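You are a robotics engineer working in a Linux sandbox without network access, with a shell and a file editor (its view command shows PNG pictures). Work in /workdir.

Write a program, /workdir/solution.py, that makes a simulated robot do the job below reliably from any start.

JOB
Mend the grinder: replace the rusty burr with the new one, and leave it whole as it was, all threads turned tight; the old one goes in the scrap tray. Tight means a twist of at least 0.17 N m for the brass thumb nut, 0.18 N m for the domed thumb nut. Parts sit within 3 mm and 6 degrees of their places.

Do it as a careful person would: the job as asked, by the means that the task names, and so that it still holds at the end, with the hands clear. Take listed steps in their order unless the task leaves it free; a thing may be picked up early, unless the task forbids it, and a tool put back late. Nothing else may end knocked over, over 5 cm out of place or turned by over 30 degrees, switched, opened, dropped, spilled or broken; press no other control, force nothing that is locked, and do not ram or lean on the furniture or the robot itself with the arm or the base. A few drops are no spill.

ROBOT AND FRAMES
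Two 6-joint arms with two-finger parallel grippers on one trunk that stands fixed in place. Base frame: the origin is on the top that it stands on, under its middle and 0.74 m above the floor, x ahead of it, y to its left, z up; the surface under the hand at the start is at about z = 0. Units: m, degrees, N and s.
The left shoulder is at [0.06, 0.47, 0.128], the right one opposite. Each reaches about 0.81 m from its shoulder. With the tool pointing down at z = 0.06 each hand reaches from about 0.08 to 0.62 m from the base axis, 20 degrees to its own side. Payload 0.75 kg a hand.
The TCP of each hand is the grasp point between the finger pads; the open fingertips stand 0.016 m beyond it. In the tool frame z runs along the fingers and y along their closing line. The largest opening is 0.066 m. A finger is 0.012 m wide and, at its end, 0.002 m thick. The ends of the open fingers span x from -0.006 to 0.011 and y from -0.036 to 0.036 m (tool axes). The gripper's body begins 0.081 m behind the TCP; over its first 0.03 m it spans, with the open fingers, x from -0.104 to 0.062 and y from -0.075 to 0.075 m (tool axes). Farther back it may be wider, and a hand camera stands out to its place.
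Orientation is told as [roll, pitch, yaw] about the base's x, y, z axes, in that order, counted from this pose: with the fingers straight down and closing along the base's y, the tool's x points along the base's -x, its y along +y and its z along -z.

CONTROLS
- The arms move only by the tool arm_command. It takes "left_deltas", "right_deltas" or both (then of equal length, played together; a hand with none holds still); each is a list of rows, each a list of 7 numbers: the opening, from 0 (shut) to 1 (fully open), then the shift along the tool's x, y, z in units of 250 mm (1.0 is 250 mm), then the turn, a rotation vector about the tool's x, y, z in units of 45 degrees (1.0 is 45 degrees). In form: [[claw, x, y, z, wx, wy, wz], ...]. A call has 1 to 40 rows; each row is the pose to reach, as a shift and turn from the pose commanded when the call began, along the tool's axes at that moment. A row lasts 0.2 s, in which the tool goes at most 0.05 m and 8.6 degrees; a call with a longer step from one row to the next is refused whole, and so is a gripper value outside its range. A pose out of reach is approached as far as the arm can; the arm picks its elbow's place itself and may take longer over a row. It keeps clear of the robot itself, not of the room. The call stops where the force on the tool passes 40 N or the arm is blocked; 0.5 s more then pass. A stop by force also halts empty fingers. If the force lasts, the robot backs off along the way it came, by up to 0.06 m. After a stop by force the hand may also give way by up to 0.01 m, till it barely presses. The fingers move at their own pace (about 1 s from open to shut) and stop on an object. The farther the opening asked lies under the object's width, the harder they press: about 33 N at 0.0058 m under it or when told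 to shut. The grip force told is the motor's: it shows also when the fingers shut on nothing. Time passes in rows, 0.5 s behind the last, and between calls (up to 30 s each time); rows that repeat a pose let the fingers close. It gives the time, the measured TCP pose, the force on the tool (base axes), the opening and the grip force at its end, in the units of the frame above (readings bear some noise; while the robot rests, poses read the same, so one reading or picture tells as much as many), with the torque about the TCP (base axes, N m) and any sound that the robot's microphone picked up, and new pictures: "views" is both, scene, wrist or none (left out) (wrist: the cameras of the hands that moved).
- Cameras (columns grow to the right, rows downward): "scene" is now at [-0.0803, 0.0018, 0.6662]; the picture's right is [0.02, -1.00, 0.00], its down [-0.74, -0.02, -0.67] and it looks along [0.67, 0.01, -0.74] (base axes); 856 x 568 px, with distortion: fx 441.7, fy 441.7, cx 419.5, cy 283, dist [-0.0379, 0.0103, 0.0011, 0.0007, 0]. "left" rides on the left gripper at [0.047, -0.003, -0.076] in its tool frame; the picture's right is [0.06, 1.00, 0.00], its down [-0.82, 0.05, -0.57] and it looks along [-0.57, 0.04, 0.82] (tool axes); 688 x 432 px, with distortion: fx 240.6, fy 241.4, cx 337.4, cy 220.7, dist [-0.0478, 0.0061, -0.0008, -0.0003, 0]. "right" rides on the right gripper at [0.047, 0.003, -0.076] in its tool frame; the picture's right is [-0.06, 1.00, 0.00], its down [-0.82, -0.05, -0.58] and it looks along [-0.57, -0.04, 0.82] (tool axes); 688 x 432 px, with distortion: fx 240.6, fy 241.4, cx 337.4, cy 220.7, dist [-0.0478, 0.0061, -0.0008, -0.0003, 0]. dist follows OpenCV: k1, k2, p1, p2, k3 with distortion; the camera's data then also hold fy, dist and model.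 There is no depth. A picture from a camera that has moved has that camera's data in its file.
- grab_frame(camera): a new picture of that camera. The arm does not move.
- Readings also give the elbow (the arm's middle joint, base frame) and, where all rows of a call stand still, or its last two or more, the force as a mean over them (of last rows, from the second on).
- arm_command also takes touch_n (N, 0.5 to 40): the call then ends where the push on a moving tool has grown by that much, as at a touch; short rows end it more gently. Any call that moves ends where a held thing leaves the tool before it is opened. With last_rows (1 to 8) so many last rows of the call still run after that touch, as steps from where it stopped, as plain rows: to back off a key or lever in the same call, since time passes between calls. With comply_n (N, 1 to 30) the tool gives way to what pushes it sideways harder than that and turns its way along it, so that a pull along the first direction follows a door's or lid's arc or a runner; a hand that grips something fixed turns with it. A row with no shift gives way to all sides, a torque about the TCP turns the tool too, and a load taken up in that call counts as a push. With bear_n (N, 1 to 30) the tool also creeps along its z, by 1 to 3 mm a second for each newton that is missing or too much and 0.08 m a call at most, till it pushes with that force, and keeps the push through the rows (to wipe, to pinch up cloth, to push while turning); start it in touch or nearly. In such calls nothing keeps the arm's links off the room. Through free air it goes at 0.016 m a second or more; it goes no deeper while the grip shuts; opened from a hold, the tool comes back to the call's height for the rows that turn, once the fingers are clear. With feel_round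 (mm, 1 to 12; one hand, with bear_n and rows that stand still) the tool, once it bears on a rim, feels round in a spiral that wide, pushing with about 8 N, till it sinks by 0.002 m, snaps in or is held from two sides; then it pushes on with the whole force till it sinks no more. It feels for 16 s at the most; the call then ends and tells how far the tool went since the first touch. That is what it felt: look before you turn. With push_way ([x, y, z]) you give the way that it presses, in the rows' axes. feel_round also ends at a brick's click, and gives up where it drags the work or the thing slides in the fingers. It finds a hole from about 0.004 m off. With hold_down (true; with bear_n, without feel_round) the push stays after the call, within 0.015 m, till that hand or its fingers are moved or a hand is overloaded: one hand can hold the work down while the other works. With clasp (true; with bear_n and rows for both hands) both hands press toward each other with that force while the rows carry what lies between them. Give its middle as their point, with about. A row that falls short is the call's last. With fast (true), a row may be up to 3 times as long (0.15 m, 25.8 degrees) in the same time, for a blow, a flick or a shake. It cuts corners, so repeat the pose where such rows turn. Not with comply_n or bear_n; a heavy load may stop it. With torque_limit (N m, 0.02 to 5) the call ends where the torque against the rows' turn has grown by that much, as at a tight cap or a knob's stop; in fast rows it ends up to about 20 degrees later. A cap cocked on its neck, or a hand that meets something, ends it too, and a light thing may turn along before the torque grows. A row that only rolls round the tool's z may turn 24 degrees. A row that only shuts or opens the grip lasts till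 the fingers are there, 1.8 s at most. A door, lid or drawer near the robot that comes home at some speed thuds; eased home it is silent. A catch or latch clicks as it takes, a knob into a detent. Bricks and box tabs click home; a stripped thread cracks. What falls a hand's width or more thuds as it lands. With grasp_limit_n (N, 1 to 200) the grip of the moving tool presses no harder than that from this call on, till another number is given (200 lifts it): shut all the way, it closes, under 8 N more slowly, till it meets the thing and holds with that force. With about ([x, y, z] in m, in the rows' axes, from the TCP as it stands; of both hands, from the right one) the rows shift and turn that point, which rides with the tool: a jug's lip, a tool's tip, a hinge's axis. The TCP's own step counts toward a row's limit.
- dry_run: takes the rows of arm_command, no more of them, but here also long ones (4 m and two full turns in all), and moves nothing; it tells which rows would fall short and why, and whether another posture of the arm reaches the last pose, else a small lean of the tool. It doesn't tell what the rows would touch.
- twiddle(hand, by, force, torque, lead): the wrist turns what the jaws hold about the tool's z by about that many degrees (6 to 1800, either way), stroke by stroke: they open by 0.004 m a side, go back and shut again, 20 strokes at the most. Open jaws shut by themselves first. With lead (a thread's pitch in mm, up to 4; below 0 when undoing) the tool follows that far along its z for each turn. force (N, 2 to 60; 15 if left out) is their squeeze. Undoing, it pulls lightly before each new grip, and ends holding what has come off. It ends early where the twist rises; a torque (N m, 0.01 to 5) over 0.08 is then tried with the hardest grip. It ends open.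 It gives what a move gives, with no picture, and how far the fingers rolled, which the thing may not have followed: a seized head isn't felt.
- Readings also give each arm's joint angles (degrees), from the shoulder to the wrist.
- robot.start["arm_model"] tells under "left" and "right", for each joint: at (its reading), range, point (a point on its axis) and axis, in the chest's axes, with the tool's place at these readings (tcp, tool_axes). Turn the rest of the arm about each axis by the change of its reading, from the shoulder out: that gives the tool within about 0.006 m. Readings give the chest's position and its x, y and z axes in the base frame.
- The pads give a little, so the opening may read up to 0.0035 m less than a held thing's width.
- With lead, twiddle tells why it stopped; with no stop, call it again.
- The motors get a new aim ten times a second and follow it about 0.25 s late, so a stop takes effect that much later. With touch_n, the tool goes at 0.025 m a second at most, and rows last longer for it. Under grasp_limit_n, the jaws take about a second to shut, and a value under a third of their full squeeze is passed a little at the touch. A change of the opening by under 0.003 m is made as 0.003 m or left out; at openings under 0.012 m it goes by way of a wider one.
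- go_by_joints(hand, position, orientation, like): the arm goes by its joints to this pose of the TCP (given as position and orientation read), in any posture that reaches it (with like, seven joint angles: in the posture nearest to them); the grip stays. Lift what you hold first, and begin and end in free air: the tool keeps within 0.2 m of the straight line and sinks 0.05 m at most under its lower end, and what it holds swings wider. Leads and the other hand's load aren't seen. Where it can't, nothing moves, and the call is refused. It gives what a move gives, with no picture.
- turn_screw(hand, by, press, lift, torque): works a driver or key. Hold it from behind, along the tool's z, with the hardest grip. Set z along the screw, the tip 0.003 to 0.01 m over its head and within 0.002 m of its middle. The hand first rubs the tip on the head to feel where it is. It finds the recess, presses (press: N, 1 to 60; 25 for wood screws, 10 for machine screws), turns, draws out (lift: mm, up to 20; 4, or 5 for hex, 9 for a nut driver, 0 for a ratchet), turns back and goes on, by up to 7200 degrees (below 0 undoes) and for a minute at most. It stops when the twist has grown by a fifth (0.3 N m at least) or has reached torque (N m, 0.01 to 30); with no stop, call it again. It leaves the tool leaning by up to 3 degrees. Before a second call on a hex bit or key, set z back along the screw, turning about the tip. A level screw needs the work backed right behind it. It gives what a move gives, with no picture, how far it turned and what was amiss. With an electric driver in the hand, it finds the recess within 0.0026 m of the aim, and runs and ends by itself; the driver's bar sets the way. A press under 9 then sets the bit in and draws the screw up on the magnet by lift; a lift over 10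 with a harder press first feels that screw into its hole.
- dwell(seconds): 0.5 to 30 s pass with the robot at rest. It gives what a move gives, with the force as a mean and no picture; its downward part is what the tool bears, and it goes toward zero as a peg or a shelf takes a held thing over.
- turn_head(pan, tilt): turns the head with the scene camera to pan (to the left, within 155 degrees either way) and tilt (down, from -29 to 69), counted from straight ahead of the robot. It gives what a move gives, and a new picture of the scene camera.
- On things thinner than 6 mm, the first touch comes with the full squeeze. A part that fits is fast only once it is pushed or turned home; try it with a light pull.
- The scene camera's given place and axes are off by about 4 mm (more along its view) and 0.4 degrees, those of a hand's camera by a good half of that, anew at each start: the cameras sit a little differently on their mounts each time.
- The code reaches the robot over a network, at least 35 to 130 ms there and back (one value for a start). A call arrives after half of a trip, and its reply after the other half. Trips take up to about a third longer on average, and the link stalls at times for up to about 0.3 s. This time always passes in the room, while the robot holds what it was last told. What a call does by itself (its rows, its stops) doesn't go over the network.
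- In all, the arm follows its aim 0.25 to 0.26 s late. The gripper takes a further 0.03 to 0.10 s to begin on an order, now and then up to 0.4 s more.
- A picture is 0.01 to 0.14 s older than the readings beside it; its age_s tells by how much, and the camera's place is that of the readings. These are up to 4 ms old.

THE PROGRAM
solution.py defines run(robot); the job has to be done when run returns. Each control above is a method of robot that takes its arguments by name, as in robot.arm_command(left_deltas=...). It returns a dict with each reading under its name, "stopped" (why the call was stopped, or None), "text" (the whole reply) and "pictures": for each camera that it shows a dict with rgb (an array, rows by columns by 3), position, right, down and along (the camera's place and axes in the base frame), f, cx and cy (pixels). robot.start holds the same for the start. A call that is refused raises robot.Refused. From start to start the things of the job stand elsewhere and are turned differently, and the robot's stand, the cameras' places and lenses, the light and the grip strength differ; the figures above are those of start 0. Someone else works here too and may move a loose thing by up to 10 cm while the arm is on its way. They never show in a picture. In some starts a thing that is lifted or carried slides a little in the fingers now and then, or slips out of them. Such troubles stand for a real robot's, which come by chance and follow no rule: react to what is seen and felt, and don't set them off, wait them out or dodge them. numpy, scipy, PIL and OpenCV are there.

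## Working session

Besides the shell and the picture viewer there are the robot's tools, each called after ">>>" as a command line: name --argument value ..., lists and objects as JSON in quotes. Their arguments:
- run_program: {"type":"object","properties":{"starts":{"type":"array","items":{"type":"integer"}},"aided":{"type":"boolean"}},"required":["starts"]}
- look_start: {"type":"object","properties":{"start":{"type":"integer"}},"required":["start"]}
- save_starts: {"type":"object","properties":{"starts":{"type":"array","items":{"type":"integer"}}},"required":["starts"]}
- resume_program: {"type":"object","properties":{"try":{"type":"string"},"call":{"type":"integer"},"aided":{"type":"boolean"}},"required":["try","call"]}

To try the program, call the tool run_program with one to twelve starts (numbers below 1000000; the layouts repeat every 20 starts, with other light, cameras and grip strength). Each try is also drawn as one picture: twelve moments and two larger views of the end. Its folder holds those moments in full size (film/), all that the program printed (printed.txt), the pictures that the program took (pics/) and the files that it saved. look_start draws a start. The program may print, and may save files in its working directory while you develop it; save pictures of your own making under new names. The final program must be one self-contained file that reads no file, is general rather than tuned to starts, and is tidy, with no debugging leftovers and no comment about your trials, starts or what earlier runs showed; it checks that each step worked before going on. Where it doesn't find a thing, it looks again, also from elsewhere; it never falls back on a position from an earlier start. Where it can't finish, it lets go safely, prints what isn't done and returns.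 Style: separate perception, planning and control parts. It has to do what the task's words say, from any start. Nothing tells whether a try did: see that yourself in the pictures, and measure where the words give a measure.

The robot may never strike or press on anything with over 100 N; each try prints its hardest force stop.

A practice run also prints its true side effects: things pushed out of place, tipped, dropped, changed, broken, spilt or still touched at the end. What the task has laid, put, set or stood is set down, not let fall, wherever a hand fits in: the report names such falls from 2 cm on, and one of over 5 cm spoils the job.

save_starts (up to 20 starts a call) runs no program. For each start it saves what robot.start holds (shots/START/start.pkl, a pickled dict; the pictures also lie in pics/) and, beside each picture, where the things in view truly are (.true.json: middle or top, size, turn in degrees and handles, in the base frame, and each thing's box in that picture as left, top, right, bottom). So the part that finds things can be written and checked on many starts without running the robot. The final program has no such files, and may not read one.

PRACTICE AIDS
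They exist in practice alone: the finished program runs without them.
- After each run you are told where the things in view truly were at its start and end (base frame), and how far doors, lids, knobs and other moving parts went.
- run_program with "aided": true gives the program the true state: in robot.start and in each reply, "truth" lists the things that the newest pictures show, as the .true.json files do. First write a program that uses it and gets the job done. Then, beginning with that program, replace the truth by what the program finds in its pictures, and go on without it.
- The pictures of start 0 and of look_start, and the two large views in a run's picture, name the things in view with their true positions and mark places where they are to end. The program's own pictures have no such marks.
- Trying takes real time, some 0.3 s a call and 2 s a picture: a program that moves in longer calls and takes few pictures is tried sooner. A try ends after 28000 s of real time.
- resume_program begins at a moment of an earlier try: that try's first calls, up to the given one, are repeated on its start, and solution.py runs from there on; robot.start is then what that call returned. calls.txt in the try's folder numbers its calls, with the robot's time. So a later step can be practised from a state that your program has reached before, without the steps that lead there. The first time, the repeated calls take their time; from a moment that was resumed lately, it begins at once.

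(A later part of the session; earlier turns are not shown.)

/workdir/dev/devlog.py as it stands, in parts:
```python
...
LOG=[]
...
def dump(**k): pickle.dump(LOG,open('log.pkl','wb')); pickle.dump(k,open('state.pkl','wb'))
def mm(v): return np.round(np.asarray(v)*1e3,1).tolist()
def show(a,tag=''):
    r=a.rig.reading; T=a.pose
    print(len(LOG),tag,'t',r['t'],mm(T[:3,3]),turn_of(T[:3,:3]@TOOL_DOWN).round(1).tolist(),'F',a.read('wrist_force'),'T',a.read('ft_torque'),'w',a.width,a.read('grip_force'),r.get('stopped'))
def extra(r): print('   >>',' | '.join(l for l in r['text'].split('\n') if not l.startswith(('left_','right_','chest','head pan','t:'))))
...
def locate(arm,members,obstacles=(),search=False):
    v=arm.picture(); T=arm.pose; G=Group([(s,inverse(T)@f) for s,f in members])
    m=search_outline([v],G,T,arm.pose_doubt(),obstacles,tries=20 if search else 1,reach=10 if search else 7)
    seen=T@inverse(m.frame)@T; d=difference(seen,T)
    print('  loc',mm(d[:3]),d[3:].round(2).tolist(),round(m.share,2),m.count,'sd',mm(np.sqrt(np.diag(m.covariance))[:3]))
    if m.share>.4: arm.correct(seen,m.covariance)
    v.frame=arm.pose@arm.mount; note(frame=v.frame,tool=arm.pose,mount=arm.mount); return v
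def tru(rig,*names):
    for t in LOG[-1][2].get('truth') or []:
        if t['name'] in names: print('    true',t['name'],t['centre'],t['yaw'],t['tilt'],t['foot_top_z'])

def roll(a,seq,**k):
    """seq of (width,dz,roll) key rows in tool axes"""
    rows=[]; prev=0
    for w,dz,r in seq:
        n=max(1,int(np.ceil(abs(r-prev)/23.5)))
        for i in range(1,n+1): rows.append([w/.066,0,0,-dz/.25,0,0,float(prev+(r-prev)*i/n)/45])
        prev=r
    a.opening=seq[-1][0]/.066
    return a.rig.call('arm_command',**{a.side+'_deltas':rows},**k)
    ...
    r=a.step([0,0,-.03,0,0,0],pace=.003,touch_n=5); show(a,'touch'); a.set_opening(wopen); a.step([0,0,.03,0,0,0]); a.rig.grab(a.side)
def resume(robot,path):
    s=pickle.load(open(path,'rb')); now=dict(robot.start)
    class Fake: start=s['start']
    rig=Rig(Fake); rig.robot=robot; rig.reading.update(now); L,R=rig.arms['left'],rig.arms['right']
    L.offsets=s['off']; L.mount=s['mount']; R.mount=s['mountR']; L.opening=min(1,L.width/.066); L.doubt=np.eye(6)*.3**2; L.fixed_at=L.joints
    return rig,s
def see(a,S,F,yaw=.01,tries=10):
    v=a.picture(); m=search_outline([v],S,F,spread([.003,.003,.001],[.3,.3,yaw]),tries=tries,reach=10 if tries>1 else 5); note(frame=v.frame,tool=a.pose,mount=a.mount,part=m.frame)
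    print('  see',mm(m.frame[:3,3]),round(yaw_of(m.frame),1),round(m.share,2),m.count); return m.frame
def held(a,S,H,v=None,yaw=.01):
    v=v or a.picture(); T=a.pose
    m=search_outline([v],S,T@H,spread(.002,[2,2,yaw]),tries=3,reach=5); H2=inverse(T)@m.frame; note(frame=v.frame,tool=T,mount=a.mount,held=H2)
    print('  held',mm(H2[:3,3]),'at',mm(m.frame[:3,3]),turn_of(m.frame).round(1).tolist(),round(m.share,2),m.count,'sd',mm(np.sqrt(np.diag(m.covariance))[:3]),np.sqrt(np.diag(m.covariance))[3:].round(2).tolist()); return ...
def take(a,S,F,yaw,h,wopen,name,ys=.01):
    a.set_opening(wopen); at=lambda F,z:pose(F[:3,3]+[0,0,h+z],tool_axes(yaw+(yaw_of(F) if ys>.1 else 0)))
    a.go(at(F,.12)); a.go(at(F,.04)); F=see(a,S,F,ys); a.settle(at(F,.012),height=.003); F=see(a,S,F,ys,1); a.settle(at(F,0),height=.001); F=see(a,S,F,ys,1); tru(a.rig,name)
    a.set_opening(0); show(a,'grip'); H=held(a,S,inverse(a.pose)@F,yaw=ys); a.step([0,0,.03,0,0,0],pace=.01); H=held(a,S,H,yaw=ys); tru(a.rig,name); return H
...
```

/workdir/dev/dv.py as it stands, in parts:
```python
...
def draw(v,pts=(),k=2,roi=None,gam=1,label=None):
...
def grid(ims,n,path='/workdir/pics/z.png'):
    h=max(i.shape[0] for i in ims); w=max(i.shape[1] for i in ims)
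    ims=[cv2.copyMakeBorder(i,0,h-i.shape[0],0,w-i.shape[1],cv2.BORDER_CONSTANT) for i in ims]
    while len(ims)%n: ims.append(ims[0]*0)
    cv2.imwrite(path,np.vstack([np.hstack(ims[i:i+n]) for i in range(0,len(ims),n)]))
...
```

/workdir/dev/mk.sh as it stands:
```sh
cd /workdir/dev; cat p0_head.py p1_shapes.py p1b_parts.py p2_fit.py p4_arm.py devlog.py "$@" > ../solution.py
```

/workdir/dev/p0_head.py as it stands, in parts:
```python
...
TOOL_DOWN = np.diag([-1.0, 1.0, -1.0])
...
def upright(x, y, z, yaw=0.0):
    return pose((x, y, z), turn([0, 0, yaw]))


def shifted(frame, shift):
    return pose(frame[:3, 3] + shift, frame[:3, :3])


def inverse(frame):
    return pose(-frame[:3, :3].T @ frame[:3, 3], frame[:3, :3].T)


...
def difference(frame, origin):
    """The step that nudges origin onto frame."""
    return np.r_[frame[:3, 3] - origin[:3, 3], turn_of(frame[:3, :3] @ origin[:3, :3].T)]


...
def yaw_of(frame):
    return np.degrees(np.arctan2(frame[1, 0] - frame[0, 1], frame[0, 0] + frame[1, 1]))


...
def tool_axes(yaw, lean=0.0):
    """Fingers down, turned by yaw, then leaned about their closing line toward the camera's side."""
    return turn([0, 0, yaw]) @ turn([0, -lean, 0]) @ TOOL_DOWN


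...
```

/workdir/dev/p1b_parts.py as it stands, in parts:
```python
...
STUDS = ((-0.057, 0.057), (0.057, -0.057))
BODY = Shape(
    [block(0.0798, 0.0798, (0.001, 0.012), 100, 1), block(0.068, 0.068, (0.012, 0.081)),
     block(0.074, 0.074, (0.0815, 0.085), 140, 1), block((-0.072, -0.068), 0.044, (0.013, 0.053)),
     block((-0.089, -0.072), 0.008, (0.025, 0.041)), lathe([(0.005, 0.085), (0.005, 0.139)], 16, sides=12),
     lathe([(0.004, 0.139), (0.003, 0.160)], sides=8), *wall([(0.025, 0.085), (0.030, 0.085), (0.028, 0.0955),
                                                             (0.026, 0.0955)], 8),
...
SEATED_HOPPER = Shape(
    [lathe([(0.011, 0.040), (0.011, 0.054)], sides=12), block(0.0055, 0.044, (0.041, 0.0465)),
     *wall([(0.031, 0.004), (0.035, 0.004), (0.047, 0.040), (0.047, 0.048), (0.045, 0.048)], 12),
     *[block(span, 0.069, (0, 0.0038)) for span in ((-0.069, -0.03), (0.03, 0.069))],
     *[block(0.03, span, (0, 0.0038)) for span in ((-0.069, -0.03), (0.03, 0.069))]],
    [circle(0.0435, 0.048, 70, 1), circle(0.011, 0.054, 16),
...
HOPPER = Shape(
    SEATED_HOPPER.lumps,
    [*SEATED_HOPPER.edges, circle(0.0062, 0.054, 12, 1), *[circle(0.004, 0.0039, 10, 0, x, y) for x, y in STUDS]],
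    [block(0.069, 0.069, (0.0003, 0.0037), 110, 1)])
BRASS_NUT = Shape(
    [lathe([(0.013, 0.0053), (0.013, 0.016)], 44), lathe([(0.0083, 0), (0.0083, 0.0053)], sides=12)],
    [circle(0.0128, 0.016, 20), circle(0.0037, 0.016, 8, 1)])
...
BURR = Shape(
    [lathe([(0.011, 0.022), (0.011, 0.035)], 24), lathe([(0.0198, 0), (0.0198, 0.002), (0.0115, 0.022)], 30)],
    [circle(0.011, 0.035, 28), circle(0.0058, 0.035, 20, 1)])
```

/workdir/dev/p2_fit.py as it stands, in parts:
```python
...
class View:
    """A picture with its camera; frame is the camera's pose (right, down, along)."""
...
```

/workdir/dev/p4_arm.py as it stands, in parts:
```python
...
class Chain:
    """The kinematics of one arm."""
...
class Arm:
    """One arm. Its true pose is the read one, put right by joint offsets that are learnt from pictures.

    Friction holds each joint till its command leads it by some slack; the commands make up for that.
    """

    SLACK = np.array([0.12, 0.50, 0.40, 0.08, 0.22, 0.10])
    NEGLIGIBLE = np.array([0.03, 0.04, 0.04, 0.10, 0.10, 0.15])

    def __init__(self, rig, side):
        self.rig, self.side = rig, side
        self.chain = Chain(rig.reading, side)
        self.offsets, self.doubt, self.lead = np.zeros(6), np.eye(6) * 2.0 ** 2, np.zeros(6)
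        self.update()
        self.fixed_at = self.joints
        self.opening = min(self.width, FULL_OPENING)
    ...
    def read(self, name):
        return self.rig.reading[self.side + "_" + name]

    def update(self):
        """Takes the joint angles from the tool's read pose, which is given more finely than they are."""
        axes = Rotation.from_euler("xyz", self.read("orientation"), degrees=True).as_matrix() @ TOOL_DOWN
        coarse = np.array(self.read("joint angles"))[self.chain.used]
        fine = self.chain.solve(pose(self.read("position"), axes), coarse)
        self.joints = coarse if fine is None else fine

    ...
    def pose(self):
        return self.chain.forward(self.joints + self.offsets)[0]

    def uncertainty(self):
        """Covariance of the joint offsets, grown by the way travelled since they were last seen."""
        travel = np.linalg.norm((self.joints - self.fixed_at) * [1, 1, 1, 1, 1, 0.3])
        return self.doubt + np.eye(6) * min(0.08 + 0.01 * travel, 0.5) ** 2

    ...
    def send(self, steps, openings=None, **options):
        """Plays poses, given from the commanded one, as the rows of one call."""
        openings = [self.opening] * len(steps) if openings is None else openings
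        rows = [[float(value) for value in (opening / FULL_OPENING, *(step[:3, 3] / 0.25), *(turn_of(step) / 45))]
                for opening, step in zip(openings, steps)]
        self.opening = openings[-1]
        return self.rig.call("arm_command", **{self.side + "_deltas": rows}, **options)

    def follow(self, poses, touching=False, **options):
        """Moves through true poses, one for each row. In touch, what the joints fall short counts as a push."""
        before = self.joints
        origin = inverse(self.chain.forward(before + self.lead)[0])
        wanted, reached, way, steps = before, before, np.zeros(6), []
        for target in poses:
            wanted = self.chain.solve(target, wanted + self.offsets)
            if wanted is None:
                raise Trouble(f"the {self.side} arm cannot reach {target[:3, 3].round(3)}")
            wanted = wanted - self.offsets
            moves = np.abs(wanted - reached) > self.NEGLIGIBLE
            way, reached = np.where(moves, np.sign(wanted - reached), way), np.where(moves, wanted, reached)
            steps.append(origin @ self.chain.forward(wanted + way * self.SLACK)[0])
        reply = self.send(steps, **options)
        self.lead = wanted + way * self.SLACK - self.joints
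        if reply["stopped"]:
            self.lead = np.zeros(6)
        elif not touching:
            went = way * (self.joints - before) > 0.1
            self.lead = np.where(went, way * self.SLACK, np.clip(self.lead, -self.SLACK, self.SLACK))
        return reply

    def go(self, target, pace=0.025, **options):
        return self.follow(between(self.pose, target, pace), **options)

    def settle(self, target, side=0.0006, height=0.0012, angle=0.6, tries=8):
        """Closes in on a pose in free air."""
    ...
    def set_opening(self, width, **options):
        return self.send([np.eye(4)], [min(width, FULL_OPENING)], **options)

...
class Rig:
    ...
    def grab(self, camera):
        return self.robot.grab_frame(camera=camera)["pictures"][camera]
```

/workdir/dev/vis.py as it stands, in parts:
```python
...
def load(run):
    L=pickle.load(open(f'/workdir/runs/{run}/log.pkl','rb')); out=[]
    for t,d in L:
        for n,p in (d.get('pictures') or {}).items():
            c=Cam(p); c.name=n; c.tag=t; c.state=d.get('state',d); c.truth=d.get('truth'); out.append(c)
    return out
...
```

```bash
cd /workdir/dev; python - <<'E'
s=open('p4_arm.py').read()
s=s.replace('''    SLACK = np.array([0.12, 0.50, 0.40, 0.08, 0.22, 0.10])
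''','')
s=s.replace('''    def uncertainty(self):''','''    def slack(self):
        """How far each joint's command must lead it; the shoulder's friction grows with the reach."""
        reach = np.hypot(*(self.pose[:2, 3] - self.chain.points[0, :2]))
        return np.array([0.11, 0.1 + 0.95 * reach, 0.32, 0.04, 0.12, 0.05])

    def uncertainty(self):''')
s=s.replace("before = self.joints\n","before, slack = self.joints, self.slack()\n").replace('self.SLACK','slack')
open('p4_arm.py','w').write(s)
d=open('devlog.py').read()
d=d[:d.index('def roll(')]+d[d.index('def resume('):d.index('def take(')].replace("L.opening=min(1,L.width/.066);","L.update(); R.update(); L.opening=min(.066,L.width) if L.read('grip_force')<5 else 0;")
open('devlog.py','w').write(d)
E
cat > e10.py <<'E'
def roll(a,seq,**k):
    st=[];op=[];prev=0
    for w,r in seq:
        n=max(1,int(np.ceil(abs(r-prev)/23.5)))
        for i in range(1,n+1): st.append(upright(0,0,0,prev+(r-prev)*i/n)); op.append(w)
        prev=r
    return a.send(st,op,**k)
def take(a,S,F,yaw,h,wopen,name,ys=.01):
    at=lambda F,z:pose(F[:3,3]+[0,0,h+z],tool_axes(yaw+(yaw_of(F) if ys>.1 else 0)))
    for k in range(3):
        a.set_opening(wopen)
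        if k==0: a.go(at(F,.12))
        a.go(at(F,.04)); F=see(a,S,F,ys); a.go(at(F,.012),.012); F=see(a,S,F,ys,1); a.settle(at(F,0),side=.001,tries=4); F=see(a,S,F,ys,1)
        a.set_opening(0); show(a,'grip'); H=inverse(a.pose)@F; a.go(shifted(a.pose,[0,0,.03]),.01); H=held(a,S,H,yaw=ys); a.go(shifted(a.pose,[0,0,.005])); show(a,'up'); tru(a.rig,name)
        if a.read('grip_force')>10 and a.width>.01: return H
def over(a,S,H,F,members,name,ys=.01,n=2):
    a.go(F@inverse(H))
    for i in range(n):
        v=locate(a,members,[(S,a.pose@H)],search=i==0); H=held(a,S,H,v,ys); tru(a.rig,name)
        a.settle(F@inverse(H),side=.0008,height=.003,angle=1,tries=4)
    return H
def lower(a,H,seat,entry,step=.003,fast=.006,off=(0,0)):
    hs=[(a.pose@H)[2,3]-seat[2,3]]; aim=hs[0]; pushed=0
    while True:
        h=hs[-1]; touching=h<entry+step; st=step if h>entry-.006 or h<.008 else fast
        aim=(aim if touching else h)-st
        a.follow([shifted(seat,[*off,aim])@inverse(H)],touching); d=difference(a.pose@H,seat); hs.append(d[2])
        print('   low aim %.1f'%(aim*1e3),mm(d[:3]),d[3:].round(1).tolist(),a.read('wrist_force'),a.rig.reading['stopped'])
        if len(hs)>2 and hs[-3]-hs[-1]<.0008 and aim<hs[-1]-.004 or a.rig.reading['stopped']: return hs[-1]
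def run(robot):
    rig,s=resume(robot,'/workdir/runs/008_start4/state.pkl'); L,R=rig.arms['left'],rig.arms['right']
    try:
        G=upright(.2958,.0622,.012,1); at=lambda x,y,z:G@pose((x,y,z)); base=[(BODY,G)]
        H=take(L,BURR,upright(.352,.191,.012,1),0,.0395,.036,'burr')
        L.go(upright(.352,.191,.185,1)@inverse(H)); H=over(L,BURR,H,at(0,0,.168),base,'burr')
        h=lower(L,H,at(0,0,.085),.075); v=locate(L,base,[(BURR,L.pose@H)]); tru(rig,'burr','coffee grinder')
        L.go(L.pose); L.set_opening(.036); L.go(shifted(L.pose,[0,0,.075]),.012); base+=[(BURR,at(0,0,.085))]; locate(L,base); tru(rig,'burr')
        L.go(pose([.42,.32,.22],tool_axes(-90)))
        H=take(L,HOPPER,upright(.421,.323,.012),-90,.052,.036,'iron hopper',2)
        L.go(upright(.40,.3,.185,1)@inverse(H)); H=held(L,HOPPER,H,yaw=1); L.go(upright(.296,.062,.185,1)@inverse(H))
        H=over(L,HOPPER,H,at(0,0,.128),base,'iron hopper',1)
        h=lower(L,H,at(0,0,.085),.035,fast=.004); v=locate(L,base,[(HOPPER,L.pose@H)]); tru(rig,'iron hopper','coffee grinder')
        L.go(L.pose); L.set_opening(.036); L.go(shifted(L.pose,[0,0,.06]),.012); base+=[(SEATED_HOPPER,at(0,0,.085))]; locate(L,base); tru(rig,'iron hopper')
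        L.go(pose([.229,.315,.2],tool_axes(-10)))
        H=take(L,BRASS_NUT,upright(.229,.315,.012,0),-10,.0185,.036,'brass thumb nut')
        L.go(upright(.229,.315,.14,0)@inverse(H)); L.go(at(*STUDS[0],.125)@inverse(H))
        H=over(L,BRASS_NUT,H,at(*STUDS[0],.108),base,'brass thumb nut'); print('CALL',len(LOG))
        h=lower(L,H,at(*STUDS[0],.089),.011,.002,.002); v=locate(L,base,[(BRASS_NUT,L.pose@H)]); held(L,BRASS_NUT,H,v); tru(rig,'brass thumb nut','coffee grinder')
        if h<.009:
          for k in range(10):
            r=roll(L,[(0,0),(0,70),(0,70)]); show(L,'in'); extra(r) if k==0 else 0; held(L,BRASS_NUT,H); tru(rig,'brass thumb nut'); roll(L,[(.034,0),(.034,-70),(.034,-70)]); show(L,'back')
            if k==0: L.go(L.pose)
    finally: dump(off=L.offsets,mount=L.mount,mountR=R.mount,start=s['start'])
E
sh mk.sh e10.py
```

```text
(no output)
```

>>> resume_program --try "008_start4" --call 404 --aided true

```text
start 4: the program ran to its end; ended at 726 s after 150 calls; force stops 0; side effects: none; picture: runs/012_start4/film.png
truly, at the start (base frame, m): grounds drawer middle [0.271, 0.06, 0.045], turned -90.0 degrees; burr middle [0.352, 0.191, 0.03], turned -55.0 degrees; iron hopper middle [0.295, 0.06, 0.124], turned -90.0 degrees; crank middle [0.295, 0.017, 0.169], turned -90.0 degrees; brass thumb nut middle [0.238, 0.117, 0.109], turned -90.0 degrees; brass thumb nut middle [0.352, 0.003, 0.109], turned -90.0 degrees; domed thumb nut middle [0.295, 0.06, 0.173], turned -90.0 degrees; rusty burr middle [0.295, 0.06, 0.115], turned -90.0 degrees; scrap top [0.28, -0.365, 0.004], turned -90.0 degrees; coffee grinder middle [0.295, 0.06, 0.092], turned -90.0 degrees; grinder parts board middle [0.355, 0.06, 0.006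], turned -90.0 degrees; scrap tray middle [0.28, -0.365, 0.011], turned -90.0 degrees; grinder leaflet middle [0.644, 0.061, 0.133], turned -92.0 degrees
truly, at the end (base frame, m): grounds drawer middle [0.272, 0.062, 0.045], turned -89.0 degrees; burr middle [0.296, 0.062, 0.115], turned -52.0 degrees; iron hopper middle [0.295, 0.062, 0.124], turned -89.0 degrees; crank middle [0.299, 0.351, 0.03], turned -91.0 degrees; brass thumb nut middle [0.238, 0.118, 0.113], turned -35.0 degrees; brass thumb nut middle [0.225, 0.363, 0.02], turned -14.0 degrees; domed thumb nut middle [0.199, 0.192, 0.022], turned -159.0 degrees; rusty burr middle [0.28, 0.231, 0.03], turned -90.0 degrees; scrap top [0.28, -0.365, 0.004], turned -90.0 degrees; coffee grinder middle [0.296, 0.062, 0.092], turned -89.0 degrees; grinder parts board middle [0.355, 0.06, 0.006], turned -90.0 degrees; scrap tray middle [0.28, -0.365, 0.011], turned -90.0 degrees; grinder leaflet middle [0.644, 0.061, 0.133], turned -92.0 degrees
.4, -0.3, -9.2] F [2.0, -3.4, -0.1] T [0.09, 0.0, 0.0] w 0.0338 0.2 None
136 in t 708.5 [237.1, 119.3, 122.3] [0.6, 0.2, -78.5] F [0.0, -0.9, -0.2] T [-0.04, -0.04, 0.03] w 0.0239 33.7 None
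  held [-0.7, 0.1, 14.9] at [237.4, 118.8, 107.4] [0.2, -0.0, -68.5] 0.84 37 sd [0.3, 0.3, 0.4] [0.93, 1.27, 0.01]
    true brass thumb nut [0.238, 0.118, 0.114] -115.0 0 [0.106, 0.122]
    true brass thumb nut [0.225, 0.363, 0.02] -14.0 0 [0.012, 0.028]
138 back t 710.4 [236.8, 118.9, 122.3] [0.5, -0.3, -9.2] F [2.1, -3.5, -0.8] T [0.14, 0.04, -0.03] w 0.0338 0.2 None
139 in t 712.6 [237.2, 119.2, 122.2] [0.5, 0.1, -78.7] F [0.1, -1.6, -4.4] T [0.07, 0.1, 0.04] w 0.0248 33.2 None
  held [-0.5, -0.0, 15.0] at [237.4, 118.8, 107.2] [0.2, 0.0, -68.7] 0.82 37 sd [0.3, 0.3, 0.4] [0.89, 1.26, 0.01]
    true brass thumb nut [0.238, 0.118, 0.114] 175.0 0 [0.106, 0.122]
    true brass thumb nut [0.225, 0.363, 0.02] -14.0 0 [0.012, 0.028]
141 back t 714.9 [237.4, 118.9, 122.2] [0.4, -0.4, -9.0] F [-0.2, -0.3, -1.7] T [0.02, -0.04, -0.03] w 0.0338 0.1 None
142 in t 716.7 [237.2, 119.0, 122.1] [0.6, 0.0, -78.7] F [1.3, -1.4, -1.9] T [0.04, 0.15, 0.0] w 0.0232 32.9 None
  held [-0.3, 0.0, 15.1] at [237.4, 118.8, 107.0] [0.2, 0.3, -68.7] 0.8 33 sd [0.3, 0.3, 0.4] [0.88, 1.48, 0.01]
    true brass thumb nut [0.238, 0.118, 0.113] 103.0 0 [0.105, 0.121]
    true brass thumb nut [0.225, 0.363, 0.02] -14.0 0 [0.012, 0.028]
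144 back t 718.5 [236.2, 118.4, 122.8] [0.4, -0.3, -9.4] F [1.0, -0.9, -1.9] T [0.0, -0.01, -0.07] w 0.0341 0.0 None
145 in t 720.3 [237.0, 119.1, 122.7] [0.7, 0.1, -78.7] F [0.4, -0.5, -1.5] T [0.09, 0.04, 0.05] w 0.0248 33.2 None
  held [-0.6, -0.0, 15.8] at [237.2, 118.7, 107.0] [0.3, -0.0, -68.8] 0.83 40 sd [0.3, 0.3, 0.4] [0.86, 1.32, 0.01]
    true brass thumb nut [0.238, 0.118, 0.113] 34.0 0 [0.105, 0.121]
    true brass thumb nut [0.225, 0.363, 0.02] -14.0 0 [0.012, 0.028]
147 back t 722.2 [236.7, 118.2, 122.7] [0.4, -0.4, -9.3] F [0.1, -1.2, -1.2] T [0.0, -0.03, 0.0] w 0.0338 0.1 None
148 in t 724.0 [237.2, 118.7, 122.6] [0.5, 0.1, -78.6] F [2.0, -3.3, 0.0] T [0.03, 0.18, 0.07] w 0.0232 33.2 None
  held [-0.1, -0.2, 15.9] at [237.1, 118.6, 106.7] [0.3, 0.2, -68.6] 0.9 38 sd [0.3, 0.3, 0.4] [0.9, 1.55, 0.01]
    true brass thumb nut [0.238, 0.118, 0.113] -35.0 0 [0.105, 0.121]
    true brass thumb nut [0.225, 0.363, 0.02] -14.0 0 [0.012, 0.028]
150 back t 725.8 [236.7, 118.8, 122.6] [0.4, -0.2, -9.4] F [1.7, -2.2, -2.8] T [0.11, -0.02, -0.02] w 0.0341 0.1 None
```

```bash
cd /workdir; grep -v "0.225, 0.363" runs/012_start4/printed.txt | cut -c1-150 | sed -n 1,135p | grep -v "  see"
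```

```text
9 grip t 589.9 [353.2, 190.5, 51.9] [-0.1, 0.1, 0.0] F [0.3, -0.1, 2.2] T [0.04, -0.07, -0.01] w 0.0217 32.9 None
  held [0.4, 0.2, 38.5] at [351.0, 192.1, 38.6] [1.0, 0.9, 0.9] 0.45 29 sd [0.4, 0.3, 0.7] [0.58, 0.56, 0.01]
12 up t 592.0 [351.7, 192.1, 81.9] [0.5, 0.7, -0.1] F [0.1, 0.1, -3.8] T [-0.15, -0.09, 0.01] w 0.0217 33.1 None
    true burr [0.35, 0.193, 0.06] -55.0 1 [0.042, 0.078]
  loc [0.1, 0.8, 0.2] [0.08, 0.09, -0.08] 0.97 133 sd [0.5, 0.4, 0.2]
  held [0.4, 0.2, 38.6] at [295.1, 62.7, 181.2] [-0.3, -0.5, 0.7] 0.41 27 sd [0.3, 0.2, 0.9] [0.48, 0.61, 0.01]
    true burr [0.295, 0.063, 0.198] -54.0 1 [0.18, 0.216]
  loc [-0.2, -0.1, 0.0] [-0.04, 0.03, -0.06] 0.98 136 sd [0.4, 0.4, 0.2]
  held [0.4, 0.0, 38.4] at [295.2, 63.0, 179.2] [0.2, 0.4, 1.1] 0.52 34 sd [0.3, 0.3, 0.7] [0.48, 0.53, 0.01]
    true burr [0.296, 0.063, 0.196] -54.0 0 [0.178, 0.213]
   low aim 79.2 [-0.4, -1.1, 80.9] [-0.4, 0.1, -0.0] [4.3, -8.1, 1.8] None
   low aim 77.9 [-0.2, -1.0, 77.6] [-0.0, -0.3, -0.0] [2.5, -4.8, 1.1] None
   low aim 74.9 [-0.4, 0.2, 74.4] [0.1, -0.1, -0.0] [4.7, -7.4, 1.0] None
   low aim 71.9 [-0.1, 0.3, 71.6] [0.1, -0.1, -0.0] [3.1, -4.4, 1.5] None
   low aim 68.9 [0.1, 0.3, 67.0] [0.2, -0.1, -0.0] [3.0, -5.9, 0.1] None
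   low aim 62.9 [-0.3, 0.7, 62.6] [0.1, 0.1, -0.0] [3.4, -5.9, 0.2] None
   low aim 56.9 [-0.1, 0.2, 56.4] [-0.0, 0.1, -0.0] [4.1, -5.1, 1.5] None
   low aim 50.9 [0.1, 0.2, 50.9] [-0.0, 0.1, -0.0] [3.4, -6.0, 0.5] None
   low aim 44.9 [0.1, 0.3, 44.7] [-0.0, 0.1, -0.0] [2.7, -6.3, 0.9] None
   low aim 38.9 [-0.0, 0.4, 38.4] [-0.0, 0.1, -0.0] [2.6, -4.3, 1.5] None
   low aim 32.9 [-0.3, 0.2, 32.5] [-0.0, 0.2, -0.0] [2.4, -3.4, 0.9] None
   low aim 26.9 [-0.8, 0.3, 26.6] [-0.1, 0.1, 0.0] [2.7, -3.9, 0.6] None
   low aim 20.9 [-0.5, 0.3, 22.2] [-0.2, 0.1, 0.1] [0.8, -2.7, 0.9] None
   low aim 14.9 [-0.4, 0.2, 17.9] [-0.3, 0.0, 0.1] [-0.1, -1.7, 1.2] None
   low aim 8.9 [-0.1, 0.0, 12.3] [-0.4, 0.0, 0.1] [0.7, -0.8, 1.2] None
   low aim 2.9 [-0.2, 0.2, 6.2] [-0.4, -0.1, 0.1] [0.9, -0.6, 2.0] None
   low aim -0.1 [-0.0, 0.3, 3.8] [-0.5, -0.1, 0.1] [0.8, -1.4, 1.1] None
   low aim -3.1 [0.2, -0.1, 1.2] [-0.4, -0.1, 0.1] [0.9, -0.5, 1.8] None
   low aim -6.1 [0.7, -0.5, 0.6] [-0.5, -0.2, -0.2] [0.7, -1.7, 11.6] None
   low aim -9.1 [0.8, -0.5, 0.5] [-0.7, -0.2, -0.3] [0.1, 0.5, 14.0] None
  loc [-0.4, -0.0, -0.2] [-0.05, 0.03, -0.1] 0.92 87 sd [0.1, 0.1, 0.1]
    true burr [0.296, 0.062, 0.115] -53.0 0 [0.097, 0.132]
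    true coffee grinder [0.296, 0.062, 0.092] -89.0 0 [0.012, 0.172]
  loc [0.2, 0.5, 0.5] [-0.02, -0.1, 0.16] 0.79 199 sd [0.3, 0.3, 0.2]
    true burr [0.296, 0.062, 0.115] -52.0 0 [0.097, 0.132]
55 grip t 629.9 [421.7, 321.6, 66.3] [-0.0, 0.2, -89.4] F [1.5, 0.2, 3.3] T [0.03, 0.16, -0.03] w 0.0201 33.2 None
  held [-0.0, 0.6, 51.8] at [417.2, 323.1, 34.5] [-0.3, 0.9, 0.3] 0.62 83 sd [0.1, 0.1, 0.1] [0.15, 0.09, 0.11]
58 up t 632.0 [417.9, 323.0, 91.4] [-1.0, 1.5, -89.5] F [0.8, -1.1, -9.2] T [-0.08, -0.14, 0.02] w 0.0201 32.9 None
    true iron hopper [0.417, 0.325, 0.064] -90.0 1 [0.036, 0.092]
  held [-0.2, 0.8, 53.7] at [400.7, 300.8, 183.3] [0.8, -0.5, 1.1] 0.49 67 sd [0.1, 0.1, 0.2] [0.23, 0.12, 0.13]
  loc [0.3, 0.4, -0.6] [0.08, 0.07, 0.05] 0.71 50 sd [0.4, 0.4, 0.7]
  held [-0.8, 1.5, 54.6] at [299.2, 62.2, 131.5] [0.9, -0.8, 1.3] 0.38 52 sd [0.1, 0.1, 0.4] [0.24, 0.16, 0.1]
    true iron hopper [0.298, 0.063, 0.152] -88.0 1 [0.123, 0.181]
  loc [0.2, -0.0, 0.3] [-0.06, 0.01, 0.02] 0.57 42 sd [0.4, 0.5, 0.6]
  held [-0.1, 0.9, 57.4] at [295.7, 62.8, 136.2] [0.6, 1.3, 1.4] 0.47 65 sd [0.1, 0.1, 0.2] [0.24, 0.13, 0.13]
    true iron hopper [0.296, 0.063, 0.159] -88.0 2 [0.129, 0.189]
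   low aim 43.6 [0.0, -0.2, 45.1] [-0.2, -0.1, -0.1] [0.1, -0.2, -3.2] None
   low aim 42.1 [-0.1, -0.3, 41.9] [0.0, -0.0, -0.1] [0.2, 0.0, -3.2] None
   low aim 38.9 [0.3, -0.3, 37.7] [0.0, -0.0, 0.2] [4.3, -5.8, -4.4] None
   low aim 35.9 [0.3, 0.5, 35.4] [0.2, -0.0, -0.0] [3.0, -6.0, -3.7] None
   low aim 32.9 [0.0, -0.0, 33.9] [0.2, -0.0, -0.0] [3.2, -6.0, -3.7] None
   low aim 29.9 [0.2, 0.4, 29.3] [0.2, -0.0, -0.1] [3.6, -6.6, -4.0] None
   low aim 26.9 [-0.0, 0.3, 26.2] [0.2, -0.0, -0.1] [4.0, -7.0, -4.3] None
   low aim 22.9 [0.2, 0.1, 22.9] [0.2, -0.0, -0.1] [3.6, -5.3, -4.0] None
   low aim 18.9 [0.4, -0.1, 19.6] [0.1, -0.0, -0.0] [3.1, -5.5, -4.5] None
   low aim 14.9 [0.1, 0.2, 15.2] [0.2, -0.0, -0.0] [3.4, -6.1, -4.1] None
   low aim 10.9 [-0.1, 0.2, 11.5] [0.1, -0.0, -0.0] [4.1, -5.9, -3.6] None
   low aim 6.9 [0.3, -0.8, 8.8] [-0.2, -0.1, 0.0] [2.0, -2.4, -2.6] None
   low aim 2.9 [-0.1, -0.4, 5.8] [-0.1, -0.1, -0.1] [0.0, 0.0, -3.4] None
   low aim -0.1 [0.1, -0.7, 5.3] [-0.1, -0.1, 0.0] [-0.3, -1.8, 1.3] None
   low aim -3.1 [-0.4, -1.2, 4.3] [-0.2, -0.1, -0.1] [0.6, -1.7, 9.3] None
   low aim -6.1 [-0.2, -1.4, 4.3] [-0.5, -0.3, 0.0] [-0.2, 0.4, 12.4] None
   low aim -9.1 [0.0, -1.6, 4.2] [-0.8, -0.5, 0.0] [-1.8, 1.6, 13.6] None
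  loc [-0.4, -0.6, -0.3] [0.01, -0.03, -0.09] 0.83 91 sd [0.2, 0.2, 0.2]
    true iron hopper [0.295, 0.062, 0.124] -89.0 0 [0.097, 0.151]
    true coffee grinder [0.296, 0.062, 0.092] -89.0 0 [0.012, 0.172]
  loc [1.5, 0.5, 0.5] [-0.05, 0.38, 0.17] 0.79 229 sd [0.2, 0.2, 0.2]
    true iron hopper [0.295, 0.063, 0.124] -89.0 0 [0.097, 0.151]
101 grip t 670.7 [229.9, 315.2, 31.6] [0.1, -0.0, -9.9] F [-0.4, 0.4, 3.0] T [0.05, -0.02, 0.02] w 0.0232 33.6 None
  held [-0.7, -0.2, 17.4] at [230.0, 316.0, 41.7] [0.2, 0.1, 0.1] 0.81 34 sd [0.3, 0.3, 0.4] [1.39, 0.8, 0.01]
104 up t 672.8 [229.4, 316.1, 64.7] [0.4, 0.2, -9.8] F [0.4, -0.6, -4.2] T [-0.11, -0.11, 0.01] w 0.0232 32.7 None
    true brass thumb nut [0.229, 0.316, 0.053] -60.0 0 [0.045, 0.061]
  loc [-1.8, 0.1, -1.1] [0.12, 0.06, -0.5] 0.91 113 sd [0.1, 0.1, 0.2]
  held [-0.4, -0.3, 16.9] at [235.8, 118.0, 119.2] [0.1, 0.2, 0.6] 0.88 37 sd [0.3, 0.3, 0.4] [1.36, 0.8, 0.01]
    true brass thumb nut [0.236, 0.118, 0.125] -59.0 0 [0.117, 0.133]
  loc [0.2, -0.3, 0.8] [-0.16, -0.05, 0.07] 0.93 119 sd [0.1, 0.1, 0.1]
  held [-0.4, -0.3, 16.9] at [238.1, 118.2, 119.6] [-0.0, 0.2, 0.9] 0.88 37 sd [0.3, 0.3, 0.4] [1.34, 0.8, 0.01]
    true brass thumb nut [0.239, 0.118, 0.126] -59.0 0 [0.118, 0.134]
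CALL 110
   low aim 16.6 [0.5, -0.1, 16.0] [-0.1, -0.1, 0.0] [1.8, -4.0, 0.2] None
   low aim 14.0 [0.3, 0.5, 13.0] [0.1, -0.0, 0.0] [-0.8, 1.8, 0.0] None
   low aim 11.0 [-0.0, 0.4, 11.5] [0.3, 0.1, 0.0] [0.2, -0.8, 0.6] None
   low aim 9.0 [-0.1, -0.8, 10.5] [-0.1, 0.1, 0.0] [0.9, -3.0, 3.5] None
   low aim 7.0 [-0.1, -0.7, 9.6] [-0.2, -0.1, 0.1] [0.0, -0.8, 11.2] None
   low aim 5.0 [-0.5, -0.4, 7.9] [-0.1, -0.1, 0.1] [-0.2, -0.3, 8.8] None
   low aim 3.0 [-0.5, -0.5, 7.8] [-0.2, -0.1, 0.0] [-0.8, 1.9, 12.6] None
   low aim 1.0 [-0.4, -0.5, 7.7] [-0.4, -0.2, 0.0] [-1.4, 3.7, 13.8] None
  loc [-0.3, 0.4, 0.1] [0.01, 0.02, -0.08] 0.92 115 sd [0.1, 0.1, 0.2]
  held [-0.0, -0.2, 16.8] at [236.8, 118.2, 108.9] [-0.1, 0.1, 1.0] 0.88 37 sd [0.3, 0.3, 0.4] [1.45, 0.82, 0.01]
    true brass thumb nut [0.238, 0.118, 0.115] -57.0 0 [0.107, 0.123]
    true coffee grinder [0.296, 0.062, 0.092] -89.0 0 [0.012, 0.172]
120 in t 687.2 [237.1, 118.8, 125.4] [0.2, -0.5, -78.7] F [-1.4, 2.7, 14.4] T [0.14, 0.22, 0.04] w 0.0232 32.7 None
   >> left joints allow a turn about the tool's z of: [150.0, -190.0]
  held [-0.1, -0.1, 16.7] at [237.1, 118.6, 108.7] [0.2, -0.1, -68.7] 0.81 34 sd [0.3, 0.3, 0.4] [0.81, 1.54, 0.01]
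    true brass thumb nut [0.238, 0.118, 0.115] -126.0 0 [0.107, 0.123]
122 back t 689.9 [237.8, 118.7, 119.7] [0.2, -0.4, -9.1] F [-0.3, 0.1, 0.7] T [-0.06, 0.02, -0.04] w 0.0341 0.0 None
124 in t 692.5 [236.8, 120.0, 120.6] [0.8, 0.1, -78.4] F [1.1, -1.7, -7.6] T [0.02, 0.03, 0.03] w 0.0242 33.1 None
  held [0.9, -0.8, 17.5] at [236.0, 120.9, 103.1] [0.3, 0.2, -68.4] 0.24 10 sd [0.5, 0.6, 1.6] [1.39, 1.79, 0.01]
    true brass thumb nut [0.238, 0.118, 0.115] 161.0 0 [0.107, 0.123]
126 back t 694.8 [236.0, 118.5, 122.0] [0.4, -0.2, -9.1] F [-0.2, -1.2, -1.8] T [0.05, 0.0, -0.01] w 0.0344 0.1 None
127 in t 696.5 [236.9, 119.6, 121.8] [0.8, 0.1, -78.3] F [2.0, -2.1, -1.7] T [0.02, 0.18, 0.0] w 0.0236 32.8 None
  held [-1.1, -0.2, 13.8] at [237.1, 118.6, 108.1] [0.2, 0.1, -68.4] 0.86 37 sd [0.3, 0.3, 0.4] [0.8, 1.48, 0.01]
    true brass thumb nut [0.238, 0.118, 0.114] 93.0 0 [0.106, 0.122]
129 back t 698.6 [236.2, 119.1, 122.1] [0.5, -0.2, -9.2] F [-0.4, 0.2, -2.6] T [-0.09, -0.03, -0.03] w 0.0338 0.1 None
130 in t 700.4 [236.7, 119.7, 122.6] [0.9, 0.2, -78.8] F [1.2, -0.9, -0.4] T [0.15, 0.02, 0.03] w 0.0239 32.7 None
  held [-1.2, 0.1, 14.7] at [237.2, 118.7, 108.0] [0.3, -0.1, -68.9] 0.91 40 sd [0.3, 0.3, 0.4] [0.82, 1.25, 0.01]
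    true brass thumb nut [0.238, 0.118, 0.114] 21.0 0 [0.106, 0.122]
132 back t 702.3 [236.1, 118.3, 122.6] [0.4, -0.2, -9.2] F [1.0, -1.5, -0.6] T [0.0, 0.01, -0.02] w 0.0338 0.0 None
133 in t 704.5 [237.1, 119.9, 122.6] [0.8, 0.3, -78.5] F [0.0, 0.5, -0.3] T [0.07, 0.07, 0.03] w 0.0239 33.0 None
  held [-1.6, -0.2, 14.8] at [237.3, 118.5, 107.8] [0.3, -0.3, -68.5] 0.91 39 sd [0.3, 0.3, 0.4] [0.93, 1.43, 0.01]
    true brass thumb nut [0.238, 0.118, 0.114] -44.0 0 [0.106, 0.122]
135 back t 706.4 [236.5, 118.6, 122.5] [0.4, -0.3, -9.2] F [2.0, -3.4, -0.1] T [0.09, 0.0, 0.0] w 0.0338 0.2 None
136 in t 708.5 [237.1, 119.3, 122.3] [0.6, 0.2, -78.5] F [0.0, -0.9, -0.2] T [-0.04, -0.04, 0.03] w 0.0239 33.7 None
  held [-0.7, 0.1, 14.9] at [237.4, 118.8, 107.4] [0.2, -0.0, -68.5] 0.84 37 sd [0.3, 0.3, 0.4] [0.93, 1.27, 0.01]
    true brass thumb nut [0.238, 0.118, 0.114] -115.0 0 [0.106, 0.122]
138 back t 710.4 [236.8, 118.9, 122.3] [0.5, -0.3, -9.2] F [2.1, -3.5, -0.8] T [0.14, 0.04, -0.03] w 0.0338 0.2 None
139 in t 712.6 [237.2, 119.2, 122.2] [0.5, 0.1, -78.7] F [0.1, -1.6, -4.4] T [0.07, 0.1, 0.04] w 0.0248 33.2 None
  held [-0.5, -0.0, 15.0] at [237.4, 118.8, 107.2] [0.2, 0.0, -68.7] 0.82 37 sd [0.3, 0.3, 0.4] [0.89, 1.26, 0.01]
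    true brass thumb nut [0.238, 0.118, 0.114] 175.0 0 [0.106, 0.122]
141 back t 714.9 [237.4, 118.9, 122.2] [0.4, -0.4, -9.0] F [-0.2, -0.3, -1.7] T [0.02, -0.04, -0.03] w 0.0338 0.1 None
142 in t 716.7 [237.2, 119.0, 122.1] [0.6, 0.0, -78.7] F [1.3, -1.4, -1.9] T [0.04, 0.15, 0.0] w 0.0232 32.9 None
  held [-0.3, 0.0, 15.1] at [237.4, 118.8, 107.0] [0.2, 0.3, -68.7] 0.8 33 sd [0.3, 0.3, 0.4] [0.88, 1.48, 0.01]
    true brass thumb nut [0.238, 0.118, 0.113] 103.0 0 [0.105, 0.121]
144 back t 718.5 [236.2, 118.4, 122.8] [0.4, -0.3, -9.4] F [1.0, -0.9, -1.9] T [0.0, -0.01, -0.07] w 0.0341 0.0 None
145 in t 720.3 [237.0, 119.1, 122.7] [0.7, 0.1, -78.7] F [0.4, -0.5, -1.5] T [0.09, 0.04, 0.05] w 0.0248 33.2 None
  held [-0.6, -0.0, 15.8] at [237.2, 118.7, 107.0] [0.3, -0.0, -68.8] 0.83 40 sd [0.3, 0.3, 0.4] [0.86, 1.32, 0.01]
```

```bash
cd /workdir/dev; python - <<'E'
s=open('e10.py').read()
s=s[:s.index('def run(robot):')]
s=s.replace("def roll(a,seq,**k):","def roll(a,seq,pace=23.5,**k):").replace("/23.5","/pace")
open('e10lib.py','w').write(s)
E
cat > e11.py <<'E'
def run(robot):
    rig,s=resume(robot,'/workdir/runs/012_start4/state.pkl'); L,R=rig.arms['left'],rig.arms['right']
    try:
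        G=upright(.2958,.0622,.012,1); T=pose([.2372,.1187,.1245],tool_axes(-10)); turned=700
        for k in range(4):
            L.settle(shifted(T,[0,0,-(turned-700)/360e3]),.001,.002,1,3)
            roll(L,[(0,0),(0,70),(0,70),(.034,70),(.034,0),(.034,0)]*4); turned+=280; show(L,'fast %d'%turned)
        for k in range(14):
            r=roll(L,[(0,0),(0,70),(0,70)],pace=8,torque_limit=.1); show(L,'slow %d'%turned); turned+=70
            if r['stopped']: extra(r); break
            roll(L,[(.034,0),(.034,-70),(.034,-70)])
        rig.grab('left'); tru(rig,'brass thumb nut'); print('CALL',len(LOG))
        for k in range(30):
            r=roll(L,[(0,1.5),(0,1.5),(0,1.5)]); rig.grab('left'); t=[t for t in LOG[-1][2]['truth'] if t['name']=='brass thumb nut'][0]
            print(k,'yaw %.1f'%yaw_of(L.pose[:3,:3]@TOOL_DOWN),L.read('ft_torque'),L.width,t['yaw'],[l for l in r['text'].split('\n') if 'sound' in l or 'crack' in l])
    finally: dump(off=L.offsets,mount=L.mount,mountR=R.mount,start=s['start'])
E
sh mk.sh e10lib.py e11.py
```

```text
(no output)
```

>>> resume_program --try "012_start4" --call 554 --aided true

```text
start 4: the program ran to its end; ended at 839 s after 79 calls; force stops 0; side effects: cm nut0 is still touched; cm hopper is still touched; picture: runs/013_start4/film.png
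truly, at the start (base frame, m): grounds drawer middle [0.271, 0.06, 0.045], turned -90.0 degrees; burr middle [0.352, 0.191, 0.03], turned -55.0 degrees; iron hopper middle [0.295, 0.06, 0.124], turned -90.0 degrees; crank middle [0.295, 0.017, 0.169], turned -90.0 degrees; brass thumb nut middle [0.238, 0.117, 0.109], turned -90.0 degrees; brass thumb nut middle [0.352, 0.003, 0.109], turned -90.0 degrees; domed thumb nut middle [0.295, 0.06, 0.173], turned -90.0 degrees; rusty burr middle [0.295, 0.06, 0.115], turned -90.0 degrees; scrap top [0.28, -0.365, 0.004], turned -90.0 degrees; coffee grinder middle [0.295, 0.06, 0.092], turned -90.0 degrees; grinder parts board middle [0.355, 0.06, 0.006], turned -90.0 degrees; scrap tray middle [0.28, -0.365, 0.011], turned -90.0 degrees; grinder leaflet middle [0.644, 0.061, 0.133], turned -92.0 degrees
truly, at the end (base frame, m): grounds drawer middle [0.273, 0.062, 0.045], turned -89.0 degrees; burr middle [0.297, 0.062, 0.115], turned -53.0 degrees; iron hopper middle [0.295, 0.062, 0.124], turned -89.0 degrees; crank middle [0.3, 0.351, 0.03], turned -91.0 degrees; brass thumb nut middle [0.238, 0.118, 0.109], turned -90.0 degrees; brass thumb nut middle [0.225, 0.363, 0.02], turned -14.0 degrees; domed thumb nut middle [0.199, 0.192, 0.022], turned -159.0 degrees; rusty burr middle [0.28, 0.231, 0.03], turned -90.0 degrees; scrap top [0.28, -0.365, 0.004], turned -90.0 degrees; coffee grinder middle [0.296, 0.062, 0.092], turned -89.0 degrees; grinder parts board middle [0.355, 0.06, 0.006], turned -90.0 degrees; scrap tray middle [0.28, -0.365, 0.011], turned -90.0 degrees; grinder leaflet middle [0.644, 0.061, 0.133], turned -92.0 degrees
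1890 t 780.6 [237.2, 118.3, 122.2] [0.0, -0.1, -78.8] F [-1.3, 1.3, -3.0] T [-0.2, 0.04, 0.07] w 0.0245 33.4 None
12 slow 1960 t 786.2 [237.3, 118.3, 122.2] [-0.1, -0.1, -78.9] F [-0.1, -1.8, -0.4] T [-0.08, 0.19, 0.06] w 0.0242 33.5 None
14 slow 2030 t 791.9 [237.1, 118.4, 122.2] [0.1, 0.0, -78.8] F [-2.4, 0.3, -1.8] T [-0.04, 0.14, 0.06] w 0.0232 33.4 None
16 slow 2100 t 796.7 [237.5, 117.9, 122.1] [-0.2, -0.2, -78.8] F [-0.1, -2.5, -2.3] T [-0.1, 0.09, 0.04] w 0.0248 32.2 None
18 slow 2170 t 801.4 [237.7, 117.9, 122.3] [-0.1, -0.2, -65.5] F [0.3, -0.2, 0.5] T [0.1, -0.06, -0.18] w 0.0232 32.9 stopped in row 10 (left hand): the torque grew by the amount asked; the commanded pose is now the measured one
   >> left joints allow a turn about the tool's z of: [170.0, -170.0] | stopped in row 10 (left hand): the torque grew by the amount asked; the commanded pose is now the measured one
    true brass thumb nut [0.238, 0.118, 0.109] -66.0 0 [0.101, 0.117]
    true brass thumb nut [0.225, 0.363, 0.02] -14.0 0 [0.012, 0.028]
CALL 19
0 yaw -65.4 [0.09, 0.11, 0.02] 0.0232 -66.0 []
1 yaw -65.6 [0.15, -0.05, 0.2] 0.0232 -66.0 []
2 yaw -66.8 [0.19, 0.02, 0.24] 0.0232 -68.0 []
3 yaw -68.4 [0.12, 0.02, 0.25] 0.0232 -69.0 []
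4 yaw -69.8 [0.13, -0.07, 0.25] 0.0232 -70.0 []
5 yaw -71.1 [0.13, 0.05, 0.32] 0.0232 -71.0 []
6 yaw -72.1 [0.18, -0.07, 0.24] 0.0232 -72.0 []
7 yaw -73.6 [0.15, -0.02, 0.34] 0.0232 -73.0 []
8 yaw -75.1 [0.16, -0.02, 0.32] 0.0232 -74.0 []
9 yaw -76.3 [0.12, -0.05, 0.36] 0.0232 -76.0 []
10 yaw -77.7 [-0.17, -0.11, 0.41] 0.0232 -77.0 []
11 yaw -79.0 [-0.17, -0.18, 0.4] 0.0232 -78.0 []
12 yaw -80.2 [0.09, 0.17, 0.44] 0.0232 -79.0 []
13 yaw -81.5 [0.13, 0.24, 0.48] 0.0232 -79.0 []
14 yaw -83.1 [0.12, -0.09, 0.46] 0.0232 -81.0 []
15 yaw -84.5 [0.09, -0.09, 0.5] 0.0232 -82.0 []
16 yaw -85.6 [-0.08, -0.16, 0.55] 0.0232 -83.0 []
17 yaw -87.0 [0.2, 0.22, 0.62] 0.0232 -84.0 []
18 yaw -88.5 [-0.08, -0.26, 0.56] 0.0232 -85.0 []
19 yaw -89.6 [0.2, 0.24, 0.59] 0.0232 -85.0 []
20 yaw -91.8 [-0.13, 0.19, 0.54] 0.0236 -86.0 []
21 yaw -93.2 [-0.1, 0.2, 0.56] 0.0236 -87.0 []
22 yaw -94.1 [-0.74, -0.55, 0.64] 0.0236 -87.0 []
23 yaw -94.3 [-0.91, -0.39, 0.81] 0.0236 -87.0 []
24 yaw -94.9 [-0.88, -0.37, 0.97] 0.0236 -88.0 []
25 yaw -96.4 [-1.11, -0.45, 0.91] 0.0239 -88.0 []
26 yaw -97.5 [-1.17, -0.53, 1.04] 0.0239 -89.0 []
27 yaw -99.2 [-1.1, -0.45, 1.01] 0.0239 -89.0 []
28 yaw -101.2 [-1.01, -0.37, 0.88] 0.0242 -90.0 []
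29 yaw -103.0 [-1.0, -0.3, 0.84] 0.0242 -90.0 []
```

```bash
cd /workdir/dev; cat > v1.py <<'E'
from dv import *
import json
ims=[]
for n in (0,1,2,6,9,12,15,16,17,19):
    s=pickle.load(open('/workdir/shots/%d/start.pkl'%n,'rb')); v=View(s['pictures']['scene']); T={t['name']:t for t in json.load(open('/workdir/shots/%d/pics/000_scene.true.json'%n))['things']}
    for name in ('scrap tray','burr'):
        if name in T:
            b=T[name]['box']; c=((b[0]+b[2])//2,(b[1]+b[3])//2); ims.append(draw(v,k=3,roi=(max(0,c[0]-50),max(0,c[1]-45),c[0]+50,c[1]+45),label=n))
        else: print(n,'no',name); ims.append(np.zeros((10,10,3),np.uint8))
    print(n,s['head pan, tilt'],v.focal,v.eye,T.get('scrap tray',{}).get('yaw'),T['grinder parts board']['centre'])
grid(ims,6)
ch=Chain(s,'left'); print(ch.limits,ch.zero,ch.points,ch.axes); print(Chain(s,'right').limits)
E
python v1.py; ls ../runs/012_start4/film | head -20
```

```text
0 [1.3, 47.8] [441.7 441.7] [-0.0803  0.0018  0.6662] -90.0 [0.355, 0.11, 0.006]
1 [-18.4, 61.8] [394.8 394.8] [-0.0981 -0.0206  0.6484] -90.0 [0.355, 0.01, 0.006]
2 [-21.0, 56.3] [428.3 428.3] [-0.0934 -0.0256  0.6549] -90.0 [0.355, 0.06, 0.006]
6 [-26.5, 59.8] [352.1 352. ] [-0.0996 -0.0301  0.6508] -90.0 [0.355, -0.04, 0.006]
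9 [-12.5, 50.2] [416.3 416.3] [-0.0825 -0.0173  0.6609] -90.0 [0.355, 0.06, 0.006]
12 [-20.3, 51.9] [424.3 424.3] [-0.0888 -0.0264  0.6606] -90.0 [0.355, 0.06, 0.006]
15 [-18.3, 48.8] [371.8 371.8] [-0.085  -0.0249  0.6649] -90.0 [0.355, 0.06, 0.006]
16 [-15.3, 67.6] [362.7 362.6] [-0.1042 -0.0153  0.6421] -90.0 [0.355, 0.06, 0.006]
17 [-18.2, 64.0] [395.5 395.5] [-0.1006 -0.0195  0.646 ] -90.0 [0.305, -0.04, 0.006]
19 [-14.9, 67.9] [415.6 415.5] [-0.1045 -0.0148  0.6419] -90.0 [0.355, 0.06, 0.006]
[[-175.  175.]
 [-104.   70.]
 [   2.  178.]
 [-175.  175.]
 [-105.  126.]
 [-175.  175.]] [ 59.7    8.84  63.09  -0.01 109.01  59.5 ] [[0.0602 0.4698 0.0799]
 [0.0602 0.4698 0.1279]
 [0.1131 0.3792 0.4152]
 [0.2091 0.215  0.4772]
 [0.257  0.1329 0.5083]
 [0.2562 0.1344 0.4035]] [[ 0.      0.     -1.    ]
 [ 0.8634  0.5045  0.    ]
 [ 0.8634  0.5045  0.    ]
 [-0.4796  0.8208 -0.3101]
 [ 0.8634  0.5046  0.0002]
 [ 0.0081 -0.0142  0.9999]]
[[-175.  175.]
 [-104.   70.]
 [   2.  178.]
 [-175.  175.]
 [-105.  126.]
 [-175.  175.]]
00_582s.png
01_582s.png
02_613s.png
03_613s.png
04_645s.png
05_645s.png
06_680s.png
07_680s.png
08_717s.png
09_717s.png
10_726s.png
11_726s.png
```

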